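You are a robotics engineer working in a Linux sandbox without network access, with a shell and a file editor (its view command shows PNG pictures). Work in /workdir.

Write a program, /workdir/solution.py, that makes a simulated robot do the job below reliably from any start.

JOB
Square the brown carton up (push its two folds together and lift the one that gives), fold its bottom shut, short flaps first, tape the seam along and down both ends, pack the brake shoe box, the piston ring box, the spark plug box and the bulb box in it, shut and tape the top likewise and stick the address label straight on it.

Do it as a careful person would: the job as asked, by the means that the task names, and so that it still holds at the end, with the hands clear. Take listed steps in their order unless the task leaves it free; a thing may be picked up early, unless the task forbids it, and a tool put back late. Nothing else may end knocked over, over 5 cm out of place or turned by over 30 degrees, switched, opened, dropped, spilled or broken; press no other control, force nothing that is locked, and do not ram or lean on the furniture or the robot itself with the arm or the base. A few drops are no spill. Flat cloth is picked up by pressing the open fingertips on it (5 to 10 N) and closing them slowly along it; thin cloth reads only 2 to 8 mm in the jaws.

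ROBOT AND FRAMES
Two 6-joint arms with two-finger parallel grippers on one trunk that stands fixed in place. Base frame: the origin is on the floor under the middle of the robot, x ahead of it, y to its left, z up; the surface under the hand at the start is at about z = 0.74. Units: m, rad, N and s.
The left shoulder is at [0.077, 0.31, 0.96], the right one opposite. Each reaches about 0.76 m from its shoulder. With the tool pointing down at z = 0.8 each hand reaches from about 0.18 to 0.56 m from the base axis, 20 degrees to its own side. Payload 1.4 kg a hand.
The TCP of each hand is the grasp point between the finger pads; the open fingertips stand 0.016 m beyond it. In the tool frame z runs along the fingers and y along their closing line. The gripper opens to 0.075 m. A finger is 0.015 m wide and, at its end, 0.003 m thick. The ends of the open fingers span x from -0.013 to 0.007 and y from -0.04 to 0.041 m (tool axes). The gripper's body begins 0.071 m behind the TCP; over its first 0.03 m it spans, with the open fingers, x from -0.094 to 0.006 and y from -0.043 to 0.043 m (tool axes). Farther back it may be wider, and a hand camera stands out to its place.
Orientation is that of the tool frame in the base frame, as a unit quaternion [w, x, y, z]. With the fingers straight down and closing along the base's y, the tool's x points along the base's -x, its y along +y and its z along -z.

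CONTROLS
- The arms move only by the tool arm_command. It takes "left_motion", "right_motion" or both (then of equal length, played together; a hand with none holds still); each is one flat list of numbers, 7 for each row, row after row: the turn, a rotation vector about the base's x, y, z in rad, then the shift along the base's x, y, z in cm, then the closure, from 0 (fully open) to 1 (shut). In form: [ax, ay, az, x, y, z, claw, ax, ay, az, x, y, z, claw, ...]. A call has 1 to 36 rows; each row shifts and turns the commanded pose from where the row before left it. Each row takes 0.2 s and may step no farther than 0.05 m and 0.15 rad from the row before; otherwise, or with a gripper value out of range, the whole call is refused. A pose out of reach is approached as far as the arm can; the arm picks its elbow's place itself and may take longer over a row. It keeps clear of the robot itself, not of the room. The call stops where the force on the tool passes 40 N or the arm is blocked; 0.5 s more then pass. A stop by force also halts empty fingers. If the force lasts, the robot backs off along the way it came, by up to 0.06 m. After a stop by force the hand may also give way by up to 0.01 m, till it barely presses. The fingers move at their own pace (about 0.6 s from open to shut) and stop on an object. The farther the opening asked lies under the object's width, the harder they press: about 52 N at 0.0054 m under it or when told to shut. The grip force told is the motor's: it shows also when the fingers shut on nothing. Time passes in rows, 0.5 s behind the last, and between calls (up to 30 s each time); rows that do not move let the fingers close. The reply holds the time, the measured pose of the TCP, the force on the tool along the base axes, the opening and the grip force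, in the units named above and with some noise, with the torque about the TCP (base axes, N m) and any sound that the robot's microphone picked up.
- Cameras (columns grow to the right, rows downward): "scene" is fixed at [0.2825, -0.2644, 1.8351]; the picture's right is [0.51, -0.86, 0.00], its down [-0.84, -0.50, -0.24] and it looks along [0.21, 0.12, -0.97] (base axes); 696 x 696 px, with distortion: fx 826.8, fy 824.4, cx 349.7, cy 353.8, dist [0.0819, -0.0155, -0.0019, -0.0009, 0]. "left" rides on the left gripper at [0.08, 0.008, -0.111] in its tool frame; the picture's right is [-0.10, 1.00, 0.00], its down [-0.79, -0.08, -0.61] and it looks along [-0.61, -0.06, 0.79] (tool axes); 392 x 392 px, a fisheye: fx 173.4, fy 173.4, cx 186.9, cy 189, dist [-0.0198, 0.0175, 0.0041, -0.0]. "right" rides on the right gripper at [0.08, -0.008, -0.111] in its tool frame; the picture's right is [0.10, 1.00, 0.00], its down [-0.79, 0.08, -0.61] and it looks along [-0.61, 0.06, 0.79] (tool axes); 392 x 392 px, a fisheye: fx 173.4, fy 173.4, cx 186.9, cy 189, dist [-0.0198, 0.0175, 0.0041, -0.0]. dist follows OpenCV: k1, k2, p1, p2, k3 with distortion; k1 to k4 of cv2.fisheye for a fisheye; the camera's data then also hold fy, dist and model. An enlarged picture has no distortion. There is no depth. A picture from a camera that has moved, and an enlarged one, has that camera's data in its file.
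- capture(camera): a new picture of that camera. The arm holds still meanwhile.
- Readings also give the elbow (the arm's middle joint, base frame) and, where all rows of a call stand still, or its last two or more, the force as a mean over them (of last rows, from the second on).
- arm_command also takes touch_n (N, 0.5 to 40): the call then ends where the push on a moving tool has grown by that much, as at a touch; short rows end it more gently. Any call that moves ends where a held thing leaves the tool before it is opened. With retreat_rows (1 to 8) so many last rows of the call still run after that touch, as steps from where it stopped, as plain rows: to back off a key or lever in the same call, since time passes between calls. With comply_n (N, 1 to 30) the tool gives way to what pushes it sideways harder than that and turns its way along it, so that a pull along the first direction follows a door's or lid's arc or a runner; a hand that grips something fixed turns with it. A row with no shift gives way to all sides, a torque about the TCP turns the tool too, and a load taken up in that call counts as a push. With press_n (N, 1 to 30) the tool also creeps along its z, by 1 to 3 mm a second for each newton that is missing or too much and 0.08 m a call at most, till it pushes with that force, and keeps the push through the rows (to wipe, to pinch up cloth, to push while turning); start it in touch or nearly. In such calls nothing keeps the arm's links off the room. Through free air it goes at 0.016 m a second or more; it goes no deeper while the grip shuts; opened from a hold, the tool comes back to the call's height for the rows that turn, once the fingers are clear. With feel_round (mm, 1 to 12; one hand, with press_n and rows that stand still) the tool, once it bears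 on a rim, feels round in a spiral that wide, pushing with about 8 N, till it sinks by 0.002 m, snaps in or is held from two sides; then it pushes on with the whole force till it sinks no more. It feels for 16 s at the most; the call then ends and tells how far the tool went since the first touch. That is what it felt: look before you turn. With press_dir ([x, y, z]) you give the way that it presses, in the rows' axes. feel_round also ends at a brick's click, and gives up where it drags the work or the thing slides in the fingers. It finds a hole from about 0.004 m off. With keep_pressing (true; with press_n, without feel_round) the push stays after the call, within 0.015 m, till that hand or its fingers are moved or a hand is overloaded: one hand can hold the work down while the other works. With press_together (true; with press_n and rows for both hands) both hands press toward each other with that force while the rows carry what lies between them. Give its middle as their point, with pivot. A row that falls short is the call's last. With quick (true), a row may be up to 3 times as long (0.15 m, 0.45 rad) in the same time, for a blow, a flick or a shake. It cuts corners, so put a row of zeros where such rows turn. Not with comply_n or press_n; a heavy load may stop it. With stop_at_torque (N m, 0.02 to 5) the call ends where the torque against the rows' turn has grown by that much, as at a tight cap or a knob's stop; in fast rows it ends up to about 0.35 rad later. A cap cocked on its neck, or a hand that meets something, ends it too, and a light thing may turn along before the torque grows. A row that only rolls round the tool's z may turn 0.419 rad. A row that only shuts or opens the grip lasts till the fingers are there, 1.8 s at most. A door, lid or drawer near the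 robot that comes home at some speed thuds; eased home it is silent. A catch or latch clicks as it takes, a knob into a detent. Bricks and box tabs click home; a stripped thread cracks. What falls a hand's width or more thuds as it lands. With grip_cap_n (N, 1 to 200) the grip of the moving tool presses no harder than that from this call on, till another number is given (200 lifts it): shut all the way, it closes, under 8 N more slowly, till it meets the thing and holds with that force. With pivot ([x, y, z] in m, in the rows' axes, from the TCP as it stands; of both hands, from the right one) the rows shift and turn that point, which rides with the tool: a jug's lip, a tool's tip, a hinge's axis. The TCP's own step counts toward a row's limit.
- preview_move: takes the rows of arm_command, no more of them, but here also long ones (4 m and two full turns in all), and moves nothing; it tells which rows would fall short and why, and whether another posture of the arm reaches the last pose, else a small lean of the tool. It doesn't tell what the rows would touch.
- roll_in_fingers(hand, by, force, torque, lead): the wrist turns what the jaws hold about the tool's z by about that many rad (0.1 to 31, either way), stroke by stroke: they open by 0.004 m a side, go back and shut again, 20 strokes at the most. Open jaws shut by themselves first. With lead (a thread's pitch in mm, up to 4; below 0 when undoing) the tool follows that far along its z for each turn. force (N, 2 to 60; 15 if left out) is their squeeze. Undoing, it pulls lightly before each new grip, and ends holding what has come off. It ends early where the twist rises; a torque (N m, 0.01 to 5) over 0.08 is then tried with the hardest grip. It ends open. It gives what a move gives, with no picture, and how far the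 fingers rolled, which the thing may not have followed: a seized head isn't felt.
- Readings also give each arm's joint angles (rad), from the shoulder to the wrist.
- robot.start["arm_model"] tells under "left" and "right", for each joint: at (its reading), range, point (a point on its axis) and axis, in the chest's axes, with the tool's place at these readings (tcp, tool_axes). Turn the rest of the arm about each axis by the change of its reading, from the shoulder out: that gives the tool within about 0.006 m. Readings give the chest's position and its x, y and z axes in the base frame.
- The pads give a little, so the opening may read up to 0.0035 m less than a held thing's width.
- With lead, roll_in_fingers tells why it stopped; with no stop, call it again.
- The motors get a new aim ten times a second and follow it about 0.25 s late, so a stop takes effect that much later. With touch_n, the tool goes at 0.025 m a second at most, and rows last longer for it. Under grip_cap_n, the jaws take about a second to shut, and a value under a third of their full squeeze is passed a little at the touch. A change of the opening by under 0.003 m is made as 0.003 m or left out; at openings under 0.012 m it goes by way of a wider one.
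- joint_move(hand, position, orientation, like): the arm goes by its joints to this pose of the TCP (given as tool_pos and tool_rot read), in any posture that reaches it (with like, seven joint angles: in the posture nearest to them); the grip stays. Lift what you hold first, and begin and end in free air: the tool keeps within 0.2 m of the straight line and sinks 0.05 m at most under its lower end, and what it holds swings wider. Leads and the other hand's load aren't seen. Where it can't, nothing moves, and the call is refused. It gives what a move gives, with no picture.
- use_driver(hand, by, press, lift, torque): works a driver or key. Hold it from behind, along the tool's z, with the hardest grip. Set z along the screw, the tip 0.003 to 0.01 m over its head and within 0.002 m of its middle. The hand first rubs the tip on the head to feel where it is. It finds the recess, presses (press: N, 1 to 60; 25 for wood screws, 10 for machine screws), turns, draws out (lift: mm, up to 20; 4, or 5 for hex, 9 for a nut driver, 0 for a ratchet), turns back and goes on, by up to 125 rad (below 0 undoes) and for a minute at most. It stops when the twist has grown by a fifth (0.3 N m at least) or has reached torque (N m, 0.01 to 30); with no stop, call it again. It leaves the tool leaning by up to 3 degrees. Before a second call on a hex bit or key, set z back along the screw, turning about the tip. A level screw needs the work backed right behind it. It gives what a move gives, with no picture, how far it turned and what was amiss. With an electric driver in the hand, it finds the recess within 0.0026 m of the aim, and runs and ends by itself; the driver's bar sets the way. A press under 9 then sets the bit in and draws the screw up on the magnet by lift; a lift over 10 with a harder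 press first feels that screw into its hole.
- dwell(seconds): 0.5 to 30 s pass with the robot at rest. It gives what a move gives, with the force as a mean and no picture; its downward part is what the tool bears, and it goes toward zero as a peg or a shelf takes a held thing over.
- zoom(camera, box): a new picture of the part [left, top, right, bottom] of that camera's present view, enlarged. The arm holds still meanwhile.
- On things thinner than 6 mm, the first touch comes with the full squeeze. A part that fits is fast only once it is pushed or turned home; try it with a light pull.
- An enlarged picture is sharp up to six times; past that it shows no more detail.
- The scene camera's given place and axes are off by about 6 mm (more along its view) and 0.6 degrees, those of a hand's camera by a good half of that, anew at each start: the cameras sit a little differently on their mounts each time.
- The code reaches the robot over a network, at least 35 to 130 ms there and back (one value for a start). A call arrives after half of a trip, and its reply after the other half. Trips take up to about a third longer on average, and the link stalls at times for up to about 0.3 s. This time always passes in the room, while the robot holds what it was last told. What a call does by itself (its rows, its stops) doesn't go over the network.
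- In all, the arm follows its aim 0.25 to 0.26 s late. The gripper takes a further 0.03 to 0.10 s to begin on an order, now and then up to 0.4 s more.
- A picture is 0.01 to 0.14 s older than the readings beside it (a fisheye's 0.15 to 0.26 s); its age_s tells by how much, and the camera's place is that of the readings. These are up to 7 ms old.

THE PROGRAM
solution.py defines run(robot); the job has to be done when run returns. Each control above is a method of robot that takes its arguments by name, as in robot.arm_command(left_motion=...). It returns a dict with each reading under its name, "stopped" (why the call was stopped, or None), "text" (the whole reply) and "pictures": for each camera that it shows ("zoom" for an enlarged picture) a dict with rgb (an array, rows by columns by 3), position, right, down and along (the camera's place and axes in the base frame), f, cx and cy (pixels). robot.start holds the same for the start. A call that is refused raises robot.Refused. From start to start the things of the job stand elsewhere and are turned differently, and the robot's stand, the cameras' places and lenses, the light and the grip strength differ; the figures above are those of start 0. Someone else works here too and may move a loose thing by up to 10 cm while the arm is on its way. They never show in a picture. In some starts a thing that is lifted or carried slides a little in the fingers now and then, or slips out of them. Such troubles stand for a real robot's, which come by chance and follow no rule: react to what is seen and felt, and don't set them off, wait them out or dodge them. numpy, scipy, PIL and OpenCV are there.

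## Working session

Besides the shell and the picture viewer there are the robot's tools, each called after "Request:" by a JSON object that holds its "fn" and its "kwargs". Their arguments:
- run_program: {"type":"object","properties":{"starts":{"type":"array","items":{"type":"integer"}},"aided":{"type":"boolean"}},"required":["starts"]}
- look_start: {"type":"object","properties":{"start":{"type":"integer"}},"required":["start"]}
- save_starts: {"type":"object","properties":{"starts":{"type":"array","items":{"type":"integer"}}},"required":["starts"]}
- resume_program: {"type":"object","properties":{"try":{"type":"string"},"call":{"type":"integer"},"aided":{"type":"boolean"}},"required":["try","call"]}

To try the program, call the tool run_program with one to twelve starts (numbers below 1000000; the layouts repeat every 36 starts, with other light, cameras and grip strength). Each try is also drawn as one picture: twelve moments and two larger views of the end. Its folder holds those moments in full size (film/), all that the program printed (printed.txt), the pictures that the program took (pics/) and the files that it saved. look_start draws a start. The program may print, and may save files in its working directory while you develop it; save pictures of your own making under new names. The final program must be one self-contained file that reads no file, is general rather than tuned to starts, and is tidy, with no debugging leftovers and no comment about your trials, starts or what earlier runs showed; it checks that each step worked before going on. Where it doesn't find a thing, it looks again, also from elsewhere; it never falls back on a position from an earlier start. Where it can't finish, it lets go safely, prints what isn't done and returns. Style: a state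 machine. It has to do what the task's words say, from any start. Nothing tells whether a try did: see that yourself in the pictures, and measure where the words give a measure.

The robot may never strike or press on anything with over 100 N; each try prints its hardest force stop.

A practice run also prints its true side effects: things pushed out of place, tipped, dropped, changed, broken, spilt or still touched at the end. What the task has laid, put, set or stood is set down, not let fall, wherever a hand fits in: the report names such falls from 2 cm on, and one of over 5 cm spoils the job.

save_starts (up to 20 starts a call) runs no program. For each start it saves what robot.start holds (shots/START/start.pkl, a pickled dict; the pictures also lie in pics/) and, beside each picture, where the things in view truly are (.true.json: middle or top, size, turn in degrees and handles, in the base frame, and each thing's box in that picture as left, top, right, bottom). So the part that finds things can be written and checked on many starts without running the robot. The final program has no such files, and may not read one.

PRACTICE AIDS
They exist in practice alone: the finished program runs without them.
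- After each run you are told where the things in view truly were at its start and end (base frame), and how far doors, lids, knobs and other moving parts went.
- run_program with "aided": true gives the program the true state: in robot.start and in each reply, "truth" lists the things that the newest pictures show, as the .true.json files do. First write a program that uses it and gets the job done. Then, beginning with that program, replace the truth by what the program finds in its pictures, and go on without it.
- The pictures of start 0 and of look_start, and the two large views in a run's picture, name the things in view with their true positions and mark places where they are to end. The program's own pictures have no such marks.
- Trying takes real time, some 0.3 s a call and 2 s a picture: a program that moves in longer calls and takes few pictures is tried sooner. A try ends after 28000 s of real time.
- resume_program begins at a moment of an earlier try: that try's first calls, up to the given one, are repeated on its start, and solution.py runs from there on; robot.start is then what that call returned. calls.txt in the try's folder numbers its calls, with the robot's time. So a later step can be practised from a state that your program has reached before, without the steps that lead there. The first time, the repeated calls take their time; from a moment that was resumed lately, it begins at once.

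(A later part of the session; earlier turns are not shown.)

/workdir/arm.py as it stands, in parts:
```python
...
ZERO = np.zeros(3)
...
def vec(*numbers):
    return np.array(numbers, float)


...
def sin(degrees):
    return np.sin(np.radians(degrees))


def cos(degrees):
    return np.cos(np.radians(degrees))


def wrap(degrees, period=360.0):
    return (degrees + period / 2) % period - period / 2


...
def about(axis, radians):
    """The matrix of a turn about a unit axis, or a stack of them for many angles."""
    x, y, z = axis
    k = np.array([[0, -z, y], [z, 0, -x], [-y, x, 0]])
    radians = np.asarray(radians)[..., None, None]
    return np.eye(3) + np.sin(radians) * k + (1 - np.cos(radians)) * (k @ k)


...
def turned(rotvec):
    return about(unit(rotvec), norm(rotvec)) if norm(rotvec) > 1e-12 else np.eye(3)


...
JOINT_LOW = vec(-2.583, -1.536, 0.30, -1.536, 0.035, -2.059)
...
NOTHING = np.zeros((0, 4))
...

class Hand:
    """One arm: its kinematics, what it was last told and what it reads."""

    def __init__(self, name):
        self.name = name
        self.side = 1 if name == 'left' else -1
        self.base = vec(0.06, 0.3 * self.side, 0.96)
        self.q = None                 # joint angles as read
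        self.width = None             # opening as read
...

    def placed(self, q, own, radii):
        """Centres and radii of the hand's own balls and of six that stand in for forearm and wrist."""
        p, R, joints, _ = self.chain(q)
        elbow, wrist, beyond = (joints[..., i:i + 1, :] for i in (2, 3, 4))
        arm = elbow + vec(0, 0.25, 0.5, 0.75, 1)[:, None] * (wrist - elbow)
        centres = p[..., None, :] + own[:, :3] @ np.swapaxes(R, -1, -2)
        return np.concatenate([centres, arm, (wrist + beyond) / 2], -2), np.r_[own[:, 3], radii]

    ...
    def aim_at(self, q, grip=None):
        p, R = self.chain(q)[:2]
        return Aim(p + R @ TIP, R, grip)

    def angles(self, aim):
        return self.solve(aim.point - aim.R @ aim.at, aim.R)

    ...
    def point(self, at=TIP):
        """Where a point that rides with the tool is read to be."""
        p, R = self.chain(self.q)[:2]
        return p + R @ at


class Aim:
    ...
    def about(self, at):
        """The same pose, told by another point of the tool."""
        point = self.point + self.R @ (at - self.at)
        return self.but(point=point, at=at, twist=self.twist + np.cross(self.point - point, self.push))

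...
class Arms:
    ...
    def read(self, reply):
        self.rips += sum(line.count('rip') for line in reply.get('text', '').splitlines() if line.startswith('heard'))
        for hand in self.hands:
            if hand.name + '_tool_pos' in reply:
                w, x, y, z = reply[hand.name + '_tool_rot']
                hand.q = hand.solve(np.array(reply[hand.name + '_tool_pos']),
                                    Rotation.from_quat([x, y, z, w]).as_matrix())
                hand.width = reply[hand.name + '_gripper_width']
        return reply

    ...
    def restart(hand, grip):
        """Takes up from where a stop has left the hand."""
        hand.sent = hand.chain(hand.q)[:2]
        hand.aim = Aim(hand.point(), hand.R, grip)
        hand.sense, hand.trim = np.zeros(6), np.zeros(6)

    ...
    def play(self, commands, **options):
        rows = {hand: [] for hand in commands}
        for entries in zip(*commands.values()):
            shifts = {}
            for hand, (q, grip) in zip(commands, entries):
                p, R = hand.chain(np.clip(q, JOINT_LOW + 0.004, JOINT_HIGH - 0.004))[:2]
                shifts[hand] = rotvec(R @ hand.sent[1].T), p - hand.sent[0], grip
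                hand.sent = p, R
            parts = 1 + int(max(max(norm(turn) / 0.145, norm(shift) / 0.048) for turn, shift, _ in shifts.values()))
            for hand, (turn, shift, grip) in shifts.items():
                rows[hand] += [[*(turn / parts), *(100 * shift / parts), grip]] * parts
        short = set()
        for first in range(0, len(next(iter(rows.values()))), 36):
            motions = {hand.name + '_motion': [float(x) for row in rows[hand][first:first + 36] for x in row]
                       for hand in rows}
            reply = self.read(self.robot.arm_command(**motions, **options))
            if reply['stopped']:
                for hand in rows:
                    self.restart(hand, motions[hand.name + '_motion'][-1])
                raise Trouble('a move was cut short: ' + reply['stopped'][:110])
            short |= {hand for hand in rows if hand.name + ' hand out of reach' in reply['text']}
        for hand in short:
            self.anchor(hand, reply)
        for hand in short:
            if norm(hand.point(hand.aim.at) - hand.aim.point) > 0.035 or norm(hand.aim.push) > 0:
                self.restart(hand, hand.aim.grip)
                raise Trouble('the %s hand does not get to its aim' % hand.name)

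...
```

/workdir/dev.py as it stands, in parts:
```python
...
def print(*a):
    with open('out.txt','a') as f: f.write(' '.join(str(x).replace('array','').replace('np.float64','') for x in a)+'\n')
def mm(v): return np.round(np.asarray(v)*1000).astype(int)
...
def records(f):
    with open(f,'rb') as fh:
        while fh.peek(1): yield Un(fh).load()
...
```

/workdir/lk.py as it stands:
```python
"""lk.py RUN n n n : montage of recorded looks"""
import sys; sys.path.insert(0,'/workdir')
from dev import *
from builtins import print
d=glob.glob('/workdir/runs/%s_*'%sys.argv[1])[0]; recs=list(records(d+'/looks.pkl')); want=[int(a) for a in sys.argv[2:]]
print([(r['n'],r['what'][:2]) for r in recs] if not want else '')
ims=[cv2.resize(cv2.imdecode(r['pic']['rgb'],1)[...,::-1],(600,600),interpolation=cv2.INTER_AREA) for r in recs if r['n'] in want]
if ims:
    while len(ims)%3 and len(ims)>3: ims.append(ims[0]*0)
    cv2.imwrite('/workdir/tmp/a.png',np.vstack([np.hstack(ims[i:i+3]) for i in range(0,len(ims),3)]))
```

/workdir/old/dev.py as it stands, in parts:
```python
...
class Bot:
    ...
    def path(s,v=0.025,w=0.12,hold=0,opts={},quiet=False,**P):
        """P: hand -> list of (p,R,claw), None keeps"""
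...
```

```bash
cd /workdir; cat tmp/errfit.py; echo ------; cat tmp/study.py; echo ------; cat tmp/camerr.py; ls tmp | head -80; cat shots/20/pics/000_scene.true.json | head -c 2500; ls shots/20 shots/20/pics
```

```text
from camerr import *
res=pickle.load(open('tmp/poses.pkl','rb')); H={'left':Hand('left'),'right':Hand('right')}
def grav(h,q):
    p,R,pts,ways=h.chain(q); masses=[((pts[1]+pts[2])/2,1.5,1),((pts[2]+pts[3])/2,1.0,2),(pts[4],0.4,3),(p+R@vec(-.044,0,-.12),0.8,5)]
    return np.array([sum(np.cross(c-pts[i],-9.8*m*Z)@ways[i] for c,m,k in masses if i<=k) for i in range(6)])
def rowsfor(h,q,sense,kinds):
    p,R,pts,ways=h.chain(q); J=np.vstack([np.cross(ways,p-pts).T,ways.T]); g=grav(h,q); cols=[];pr=[]
    r=-R@vec(.08,.008*h.side,-.111)
    if 'o' in kinds: cols.append(J); pr+=[0.04]*6
    if 'm' in kinds: cols.append(np.block([[R,np.cross(R.T,r).T],[0*R,R]])); pr+=[0.003]*3+[0.006]*3
    if 'g' in kinds: cols.append(J*g/np.array([5,5,4,1.5,1,.5])); pr+=[0.03]*6
    if 'G' in kinds: cols.append(J*np.tanh(g/0.05)); pr+=[0.03]*6
    if 's' in kinds: cols.append(J*sense); pr+=[0.03]*6
    if 'q' in kinds: cols.append(J*(q-vec(.4,.3,1.8,.7,1.6,0))); pr+=[0.03]*6
    if 'S' in kinds: cols+= [J*np.sin(q),J*np.cos(q)]; pr+=[0.03]*12
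    if 'b' in kinds: cols.append(np.block([[np.eye(3),np.cross(np.eye(3),p-h.base).T],[0*R,np.eye(3)]])); pr+=[0.02]*3+[0.01]*3
    if 't' in kinds: cols.append(np.vstack([np.eye(3),0*R])); pr+=[0.02]*3
    return np.hstack(cols),np.array(pr)
W=np.r_[[1/0.002]*3,[1/0.006]*3]
for kinds in ('ot','omt','omb','omgt','omqt'):
    out=[];loo=[]
    for (s,hn),d in res.items():
        d=[(a[0],(a[1]+b[1])/2,a[2],a[3]) for a,b in zip(d[1::3],d[2::3]) if a[2]>120]; h=H[hn]
        As=[rowsfor(h,q,se,kinds) for q,x,n,se in d]; pr=As[0][1]; ys=[e[1] for e in d]
        def solve(idx): 
            A=np.vstack([As[i][0]*W[:,None] for i in idx]+[np.diag(1/pr)]); y=np.r_[np.concatenate([ys[i]*W for i in idx]),0*pr]; return np.linalg.lstsq(A,y,rcond=None)[0]
        c=solve(range(len(d))); out+=[ys[i]-As[i][0]@c for i in range(len(d))]
        loo+=[ys[i]-As[i][0]@solve([k for k in range(len(d)) if k!=i]) for i in range(len(d))]
        if kinds in('omt','omb'):
            st=pickle.load(open('shots/%d/start.pkl'%s,'rb')); w,x,y,z=st[hn+'_tool_rot']; q0=h.solve(np.array(st[hn+'_tool_pos']),Rotation.from_quat([x,y,z,w]).as_matrix()); A=rowsfor(h,q0,0,kinds)[0]; cc=c.copy(); cc[6:12]=0
            print(s,hn,np.round(np.degrees(c[:6]),1),mm(c[6:9]),np.round(np.degrees(c[9:12]),1),mm(c[12:15]),np.round(np.degrees(c[15:]),1),'at start',mm((A@cc)[:3]))
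    f=lambda o: np.round(1.48*np.median(abs(np.array(o)),0)*np.r_[[1000]*3,[57.3]*3],1)
    print(kinds,f(out),f(loo))
print('raw',f([e[1] for d in res.values() for e in d]))
------
from camerr import *
from vis import *
from builtins import print
import time,warnings; warnings.simplefilter('ignore')
COL=dict(zip(ITEMS,('red','blue','yellow','green')))
def pic(r): return {**r['pic'],'rgb':cv2.imdecode(r['pic']['rgb'],1)}
def gripper(view,hand,q,w):
    p,R=hand.chain(q)[:2]
    hulls=[np.array([(x,s*y,z) for x,y,z in ((-.015,w/2-.002,.019),(.009,w/2-.002,.019),(.009,w/2+.005,.019),(-.015,w/2+.005,.019),(.009,w/2-.002,-.071),(.009,w/2+.03,-.06),(-.09,w/2-.002,-.065),(-.09,w/2+.03,-.065))]) for s in (1,-1)]
    hulls.append(np.array(list(product((-.09,.014),(-.055,.055),(-.062,-.09,-.12,-.2)))))
    for h in hulls: view.paint(view.hidden,p+h@R.T)
def world(r):
    class B: T=r['T']; seen=list(r['T']); job=type('J',(),{'strokes':0})
    w=[([true_block(r['T'][n])],COL[n]) for n in ITEMS]+[([true_label(B)],'white')]
    t=true_carton(B); t.angle=2; return w+[(t.blocks(),'card')]
def coarse(view,w,pivot):
    P=[];M=[]
    for blocks,c in w:
        m=cv2.GaussianBlur(view.mask(c)-0.5*view.mask('table'),(0,0),2)*(1-view.hidden)
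        pts=np.vstack([b.centre+(CORNERS*b.size*k)@b.R.T for b in blocks for k in ((0.5,) if c!='card' else (0.9,0.6))]); P.append(pts); M.append(m)
    best=(-1e9,)
    for t in product(np.radians(np.arange(-8,9,2)),repeat=3):
        l=view.lens.moved(turned(np.array(t)),pivot,ZERO); s=sum(sample(m,l.project(p)).mean() for p,m in zip(P,M))-8*norm(t)**2
        if s>best[0]: best=(s,np.array(t))
    return best[1]
def draw(view,outs,k=2):
    im=cv2.resize(np.clip(view.rgb*(1-0.4*view.hidden[...,None])+30*view.hidden[...,None]*np.array([1,0,1]),0,255).astype(np.uint8)[...,::-1],None,fx=k,fy=k)
    for o in outs:
        for p,n,f in zip(o.pixels,o.normals,o.offsets):
            cv2.circle(im,tuple(np.int32((p-f*n+0.5)*k)),1,(255,255,255),-1); cv2.circle(im,tuple(np.int32((p+0.5)*k)),1,(0,0,255),-1)
    return im
if __name__=='__main__':
  H={'left':Hand('left'),'right':Hand('right')}; res={}; ims=[]
  for s in (8,32):
    for r in records('runs/082_start%d/looks.pkl'%s):
        if r['what']!='posture': continue
        h=H[r['hand']]; q=r['q'][h.side<0]; v=View(pic(r)); gripper(v,h,q,r['w'][h.side<0]); w=world(r); p,R=h.chain(q)[:2]
        t0=time.time(); t=coarse(v,w,p)
        sc=lambda x:[(v,l,b,c,[k for bb,cc in w for k in bb if cc!=c and cc!='card' and norm(k.centre-l.position)<norm(b[0].centre-l.position)]) for l in [v.lens.moved(turned(x[3:]),p,x[:3])] for b,c in w]
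        x,o=adjust(sc,np.r_[ZERO,t],vec(.02,.02,.02,.1,.1,.1),(10,8,5,3,3,2))
        e=np.concatenate([k.offsets for k in o])
        bl=np.concatenate([k.offsets for k in o[:4]]); print('%.2f %.2f %.2f'%(bl.mean(),o[4].offsets.mean(),o[5].offsets.mean()),s,r['hand'][0],r['tag'][:2],r['sense'].astype(int),np.round(np.degrees(q)).astype(int),mm(x[:3]),np.round(np.degrees(x[3:]),1),np.round(np.degrees(R.T@x[3:]),1),'n%d/%d %.2f %.2f'%(len(e),sum(k.wanted for k in o),np.median(abs(e)),e.mean()))
        res.setdefault((s,r['hand']),[]).append((q,x,len(e),r['sense'],r['tag'])); ims.append(draw(v,o))
  pickle.dump(res,open('tmp/poses.pkl','wb'))
  cv2.imwrite('tmp/a.png',np.vstack([np.hstack([ims[i] for i in row]) for row in ((0,20),(40,90))]))
------
import sys; sys.path.insert(0,'/workdir')
from dev import *
from builtins import print
import json
from scipy.optimize import least_squares
def corners(t):
    s=np.array(t['size']); return np.array(t['centre'])+(np.array(list(product((-.5,.5),repeat=3)))*s)@rot(Z,t['yaw']).T
def movecam(c,x):
    R=turned(x[3:6]); c=dict(c); c['position']=np.array(c['position'])+x[:3]
    for k in ('right','down','along'): c[k]=R@np.array(c[k])
    return c
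def fitcam(c,things,W=392):
    ts=[t for t in things if 'box' in t and (t['name'] in ITEMS or t['name'] in('address label','label feeder')) and min(t['box'][:2])>3 and max(t['box'][2:])<W-3]
    if len(ts)<3: return None
    def res(x):
        k=movecam(c,x); r=[]
        for t in ts:
            uv=project(k,corners(t)); r+=list(np.r_[uv.min(0),uv.max(0)]-t['box'])
        return np.r_[r,x[:3]/0.02,x[3:]/0.1]
    s=least_squares(res,np.zeros(6),loss='soft_l1'); return s.x,np.sqrt(np.mean(res(0*s.x)[:-6]**2)),np.median(abs(s.fun[:-6])),len(ts)
if __name__=='__main__':
  for n in range(0,36,2):
    for h in ('left','right'):
        c=json.load(open('shots/%d/pics/000_%s.json'%(n,h))); t=json.load(open('shots/%d/pics/000_%s.true.json'%(n,h)))['things']
        r=fitcam(c,t)
        if r: print(n,h,mm(r[0][:3]),np.round(np.degrees(r[0][3:]),1),'%.1f %.1f %d'%r[1:])
a.png
b.png
camerr.py
camerr2.py
col.py
col2.py
errfit.py
f1.txt
f2.txt
fake.py
fitself.py
lay.pkl
lay.py
m0.png
m1.png
m2.png
poses.pkl
scenefit.pkl
study.py
t.py
t1.py
{"time_s": 0.0, "things": [{"name": "brown carton", "centre": [0.45, -0.165, 0.742], "size": [0.24, 0.101, 0.004], "yaw": -90.0, "tilt": 0, "foot_top_z": [0.74, 0.743], "box": [304, 332, 403, 407]}, {"name": "brake shoe box", "centre": [0.313, 0.063, 0.758], "size": [0.115, 0.055, 0.036], "yaw": -77.0, "tilt": 0, "foot_top_z": [0.74, 0.776], "box": [350, 456, 381, 523]}, {"name": "brown carton inside", "top": [0.405, -0.165, 0.828], "size": [0.228, 0.158], "yaw": -90.0}, {"name": "piston ring box", "centre": [0.407, 0.212, 0.75], "size": [0.058, 0.056, 0.02], "yaw": 168.0, "tilt": 0, "foot_top_z": [0.74, 0.76], "box": [231, 501, 280, 552]}, {"name": "spark plug box", "centre": [0.509, 0.239, 0.752], "size": [0.085, 0.026, 0.024], "yaw": 155.0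, "tilt": 0, "foot_top_z": [0.74, 0.764], "box": [179, 476, 218, 530]}, {"name": "bulb box", "centre": [0.638, -0.043, 0.759], "size": [0.075, 0.04, 0.038], "yaw": 2.0, "tilt": 0, "foot_top_z": [0.74, 0.778], "box": [218, 308, 267, 352]}, {"name": "address label", "centre": [0.635, 0.15, 0.815], "size": [0.076, 0.114, 0.0], "yaw": -90.0, "tilt": 0, "foot_top_z": [0.814, 0.816], "box": [123, 373, 206, 450]}, {"name": "brown carton front bottom flap", "centre": [0.356, -0.165, 0.742], "handles": [[0.321, -0.126, 0.742]], "moves": "turns", "axis": [0.0, 1.0, 0.0], "pivot": [0.399, -0.165, 0.742], "now": 0.0, "shut_open": [90.0, 0.0], "box": [351, 331, 458, 433]}, {"name": "brown carton left bottom flap", "centre": [0.36, -0.13, 0.749], "handles": [[0.325, -0.157, 0.75]], "moves": "turns", "axis": [0.0, -1.0, 0.03], "pivot": [0.403, -0.13, 0.749], "now": 0.0, "shut_open": [90.0, 0.0], "box": [349, 332, 440, 431]}, {"name": "brown carton left wall", "centre": [0.45, -0.13, 0.749], "moves": "turns", "axis": [-1.0, 0.0, 0.0], "pivot": [0.45, -0.215, 0.75], "now": 2.0, "shut_open": [90.0, 0.0], "box": [305, 302, 402, 405]}, {"name": "brown carton back bottom flap", "centre": [0.356, -0.335, 0.752], "handles": [[0.321, -0.374, 0.752]], "moves": "turns", "axis": [0.0, -1.0, 0.0], "pivot": [0.399, -0.335, 0.752], "now": 0.0, "shut_open": [90.0, 0.0], "box": [406, 275, 500, 357]}, {"name": "brown carton back wall", "centre": [0.45, -0.335, 0.752], "moves": "turns", "axis": [-1.0, 0.0, 0.0], "pivot": [0.45, -0.455, 0.75], "now": 178.0, "shut_open": [90.0, 0.0], "box": [358, 207, 434, 332]}, {"name": "brown carton left top flap", "centre": [0.54, -0.13, 0.749], "handles": [[0.575, -0.13, 0.749]], "moves": "turns", "axis": [0.0, 1.0,shots/20:
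pics
start.pkl

shots/20/pics:
000_left.json
000_left.png
000_left.true.json
000_right.json
000_right.png
000_right.true.json
000_scene.json
000_scene.png
000_scene.true.json
```

View /workdir/start0/pics/000_scene.png

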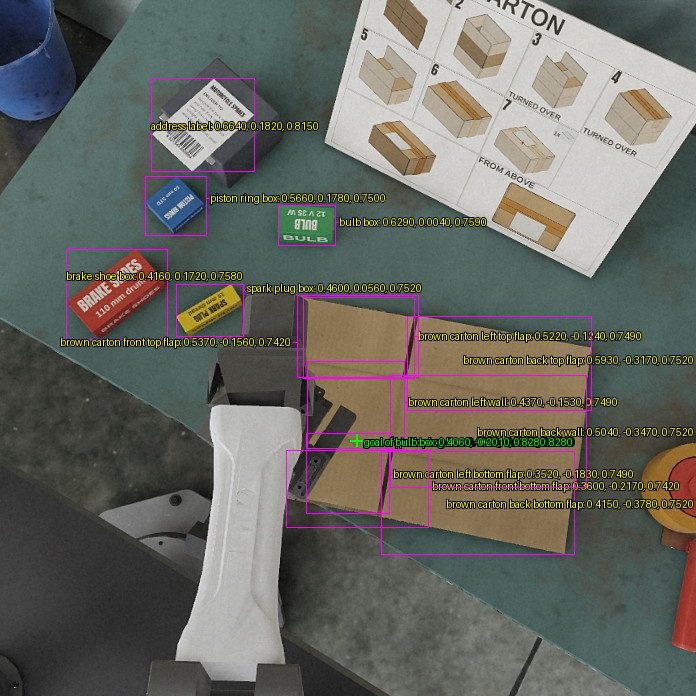

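```bash
cd /workdir; cp arm.py old/arm8.py; cp job.py old/job8.py; cp vis.py old/vis8.py; cp dev.py old/dev8.py
python3 - <<'P'
s=open('arm.py').read()
a=s.index('class Hand:'); b=s.index('    def placed(self')
new='''class Chain:
    """The kinematics of an arm. Its flaws are the joints' offsets, and the shift and the turn of its base."""

    def __init__(self, side, flaws=np.zeros(12)):
        self.side, self.offsets = side, flaws[:6]
        self.base, self.stance = vec(0.06, 0.3 * side, 0.96) + flaws[6:9], turned(flaws[9:12])

    def chain(self, q):
        """Position and axes of the tool, and each joint's point and axis (for one q or many)."""
        s = self.side
        steps = ((0.02, 0, 0), (0, 0, 0.264), (0.245, 0, 0.06), (0.074, 0, 0),
                 (0, 0, 0), (0.1663, 0, -0.044))
        axes = (-s * Z, Y, Y, Y, s * Z, -s * X)
        q = q + self.offsets - vec(0, 0, np.pi / 2, 0, np.pi / 2, 0)
        p, R, points, ways = self.base + 0 * q[..., :3], self.stance, [], []
        for i, (axis, step) in enumerate(zip(axes, steps)):
            R = R @ about(axis, q[..., i])
            points.append(p)
            ways.append(R @ axis)
            p = p + R @ step
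        return p, R @ np.column_stack([-Z, Y, X]), np.stack(points, -2), np.stack(ways, -2)

    def solve(self, p, R):
        """Joint angles for one pose or many, limits aside; too far a pose gives a stretched arm."""
        x, z = R[..., 0] @ self.stance, R[..., 2] @ self.stance
        d = (p - self.base) @ self.stance - 0.1663 * z - 0.044 * x
        azimuth = np.arctan2(d[..., 1], d[..., 0])
        out = about(Z, azimuth) @ X
        aside = np.clip(z[..., 1] * out[..., 0] - z[..., 0] * out[..., 1], -1, 1)
        pitch = np.arctan2(-z[..., 2], (z * out).sum(-1))
        r, h = (d * out).sum(-1) - 0.02 - 0.074 * np.cos(pitch), d[..., 2] + 0.074 * np.sin(pitch)
        upper, fore = 0.264, np.hypot(0.245, 0.06)
        bend = np.arccos(np.clip((r * r + h * h - upper ** 2 - fore ** 2) / (2 * upper * fore), -1, 1))
        q2 = np.arctan2(r, h) - np.arctan2(fore * np.sin(bend), upper + fore * np.cos(bend))
        q3 = bend + np.arctan2(0.06, 0.245)
        q4 = wrap(pitch - q2 - q3 + np.pi / 2, 2 * np.pi)
        q5 = np.pi / 2 + self.side * np.arcsin(aside)
        x0 = -np.sin(pitch)[..., None] * out - np.cos(pitch)[..., None] * Z
        q6 = -self.side * np.arctan2((x * np.cross(z, x0)).sum(-1), (x * x0).sum(-1))
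        return np.stack([-self.side * azimuth, q2, q3, q4, q5, q6], -1) - self.offsets


class Hand(Chain):
    """One arm as it truly is, with what it was last told and what it reads."""

    def __init__(self, name):
        super().__init__(1 if name == 'left' else -1)
        self.name = name
        self.told = Chain(self.side)  # the arm as the robot takes it to be
        self.q = None                 # joint angles as read
        self.width = None             # opening as read
        self.sent = None              # commanded position and axes
        self.aim = None               # where it is meant to be
        self.sense = np.zeros(6)      # the way each joint last slid
        self.trim = np.zeros(6)       # learnt correction of the command
        self.load = (0.0, ZERO)       # weight and centre of what it carries
        self.carried = NOTHING        # balls that stand in for what it carries
        self.other = None

    def amend(self, flaws):
        q = self.angles(self.aim)
        super().__init__(self.side, flaws)
        self.aim = self.aim_at(q, self.aim.grip)

'''
s=s[:a]+new+s[b:]
s=s.replace('''                hand.q = hand.solve(np.array(reply[hand.name + '_tool_pos']),
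                                    Rotation''','''                hand.q = hand.told.solve(np.array(reply[hand.name + '_tool_pos']),
                                         Rotation''')
s=s.replace("hand.sent = hand.chain(hand.q)[:2]","hand.sent = hand.told.chain(hand.q)[:2]")
s=s.replace("p, R = hand.chain(np.clip(q, JOINT_LOW + 0.004","p, R = hand.told.chain(np.clip(q, JOINT_LOW + 0.004")
s=s.replace('''        """Where a point that rides with the tool is read to be."""''','''        """Where a point that rides with the tool is."""''')
open('arm.py','w').write(s)
P
python3 - <<'P'
import sys; sys.path.insert(0,'/workdir')
from arm import *
c=Chain(1,np.random.randn(12)*0.03); q=vec(.3,.2,1.7,.5,1.3,.4); p,R=c.chain(q)[:2]; print(c.solve(p,R)-q)
P
python3 lk.py 069; python3 lk.py 079; python3 - <<'P'
import sys; sys.path.insert(0,'/workdir')
from dev import *
from builtins import print
for d in sorted(glob.glob('runs/0[5-8]*')):
    if os.path.exists(d+'/looks.pkl'):
        rs=list(records(d+'/looks.pkl')); print(d[5:],' '.join('%s%d'%(r['what'][0],r['n']) for r in rs if r['what']!='posture'))
P
```

```text
[-5.55111512e-17  2.22044605e-16  2.22044605e-16 -7.77156117e-16
  0.00000000e+00  2.22044605e-16]
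[(98, 'mo'), (119, 'ca'), (122, 'gu'), (135, 'gu'), (140, 'ca'), (156, 'ca'), (159, 'mo'), (166, 'ca')]
[(323, 'mo'), (336, 'ca'), (339, 'mo'), (360, 'ca'), (363, 'gu'), (368, 'ca'), (403, 'ca'), (406, 'mo'), (413, 'ca'), (416, 'mo'), (423, 'ca'), (426, 'mo'), (433, 'ca'), (435, 'mo'), (439, 'gu'), (444, 'ca'), (479, 'ca')]
058_start20 s3 g5 i7 i10 i21 i24 i35 c36 m39
064_start20 c42 m45
065_start20 c42 m45 c61
067_start20 c68 m71 c78 m81 c95 m98
069_start20 m98 c119 g122 g135 c140 c156 m159 c166
072_start20 m170 c177 m180 c187 m189 g193 c198 c214 m217 c225 m228 c235
076_start20 m189 g193 c198
078_start20 c236 m239 c247 m250 c257 c258 i259 i262 c274 i275 i278 c290 i291 i294 c306 i307 i310
079_start20 m323 c336 m339 c360 g363 c368 c403 m406 c413 m416 c423 m426 c433 m435 g439 c444 c479
081_start20 s3 t4 t5
081_start32 s3 t4 t5
081_start8 s3 t4 t5
082_start32 s3
082_start8 s3
```

```bash
cd /workdir; python3 - <<'P'
import sys; sys.path.insert(0,'/workdir')
from dev import *
from builtins import print
ims=[]
for d,ns in (('058_start20',(5,)),('069_start20',(122,135)),('079_start20',(363,))):
    for r in records('runs/%s/looks.pkl'%d):
        if r['n'] in ns:
            ims.append(cv2.resize(cv2.imdecode(r['pic']['rgb'],1)[...,::-1],(640,640),interpolation=cv2.INTER_CUBIC)); print(r['T']['red tape gun'],mm(r['pic']['position']))
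cv2.imwrite('tmp/a.png',np.vstack([np.hstack(ims[:2]),np.hstack(ims[2:])]))
P
```

```text
{'name': 'red tape gun', 'centre': [0.484, -0.596, 0.769], 'size': [0.307, 0.125, 0.058], 'yaw': 10.0, 'tilt': 0, 'foot_top_z': [0.74, 0.798], 'handles': [[0.395, -0.629, 0.769]]} [ 242 -496 1008]
{'name': 'red tape gun', 'centre': [0.484, -0.596, 0.769], 'size': [0.307, 0.125, 0.058], 'yaw': 10.0, 'tilt': 0, 'foot_top_z': [0.74, 0.798], 'handles': [[0.395, -0.629, 0.769]]} [ 336 -650  920]
{'name': 'red tape gun', 'centre': [0.401, -0.486, 0.769], 'size': [0.307, 0.125, 0.058], 'yaw': 44.0, 'tilt': 0, 'foot_top_z': [0.74, 0.798], 'handles': [[0.347, -0.564, 0.769]]} [ 390 -488  954]
{'name': 'red tape gun', 'centre': [0.399, -0.479, 0.769], 'size': [0.307, 0.125, 0.058], 'yaw': 43.0, 'tilt': 0, 'foot_top_z': [0.74, 0.798], 'handles': [[0.343, -0.556, 0.769]]} [ 390 -489  956]
```

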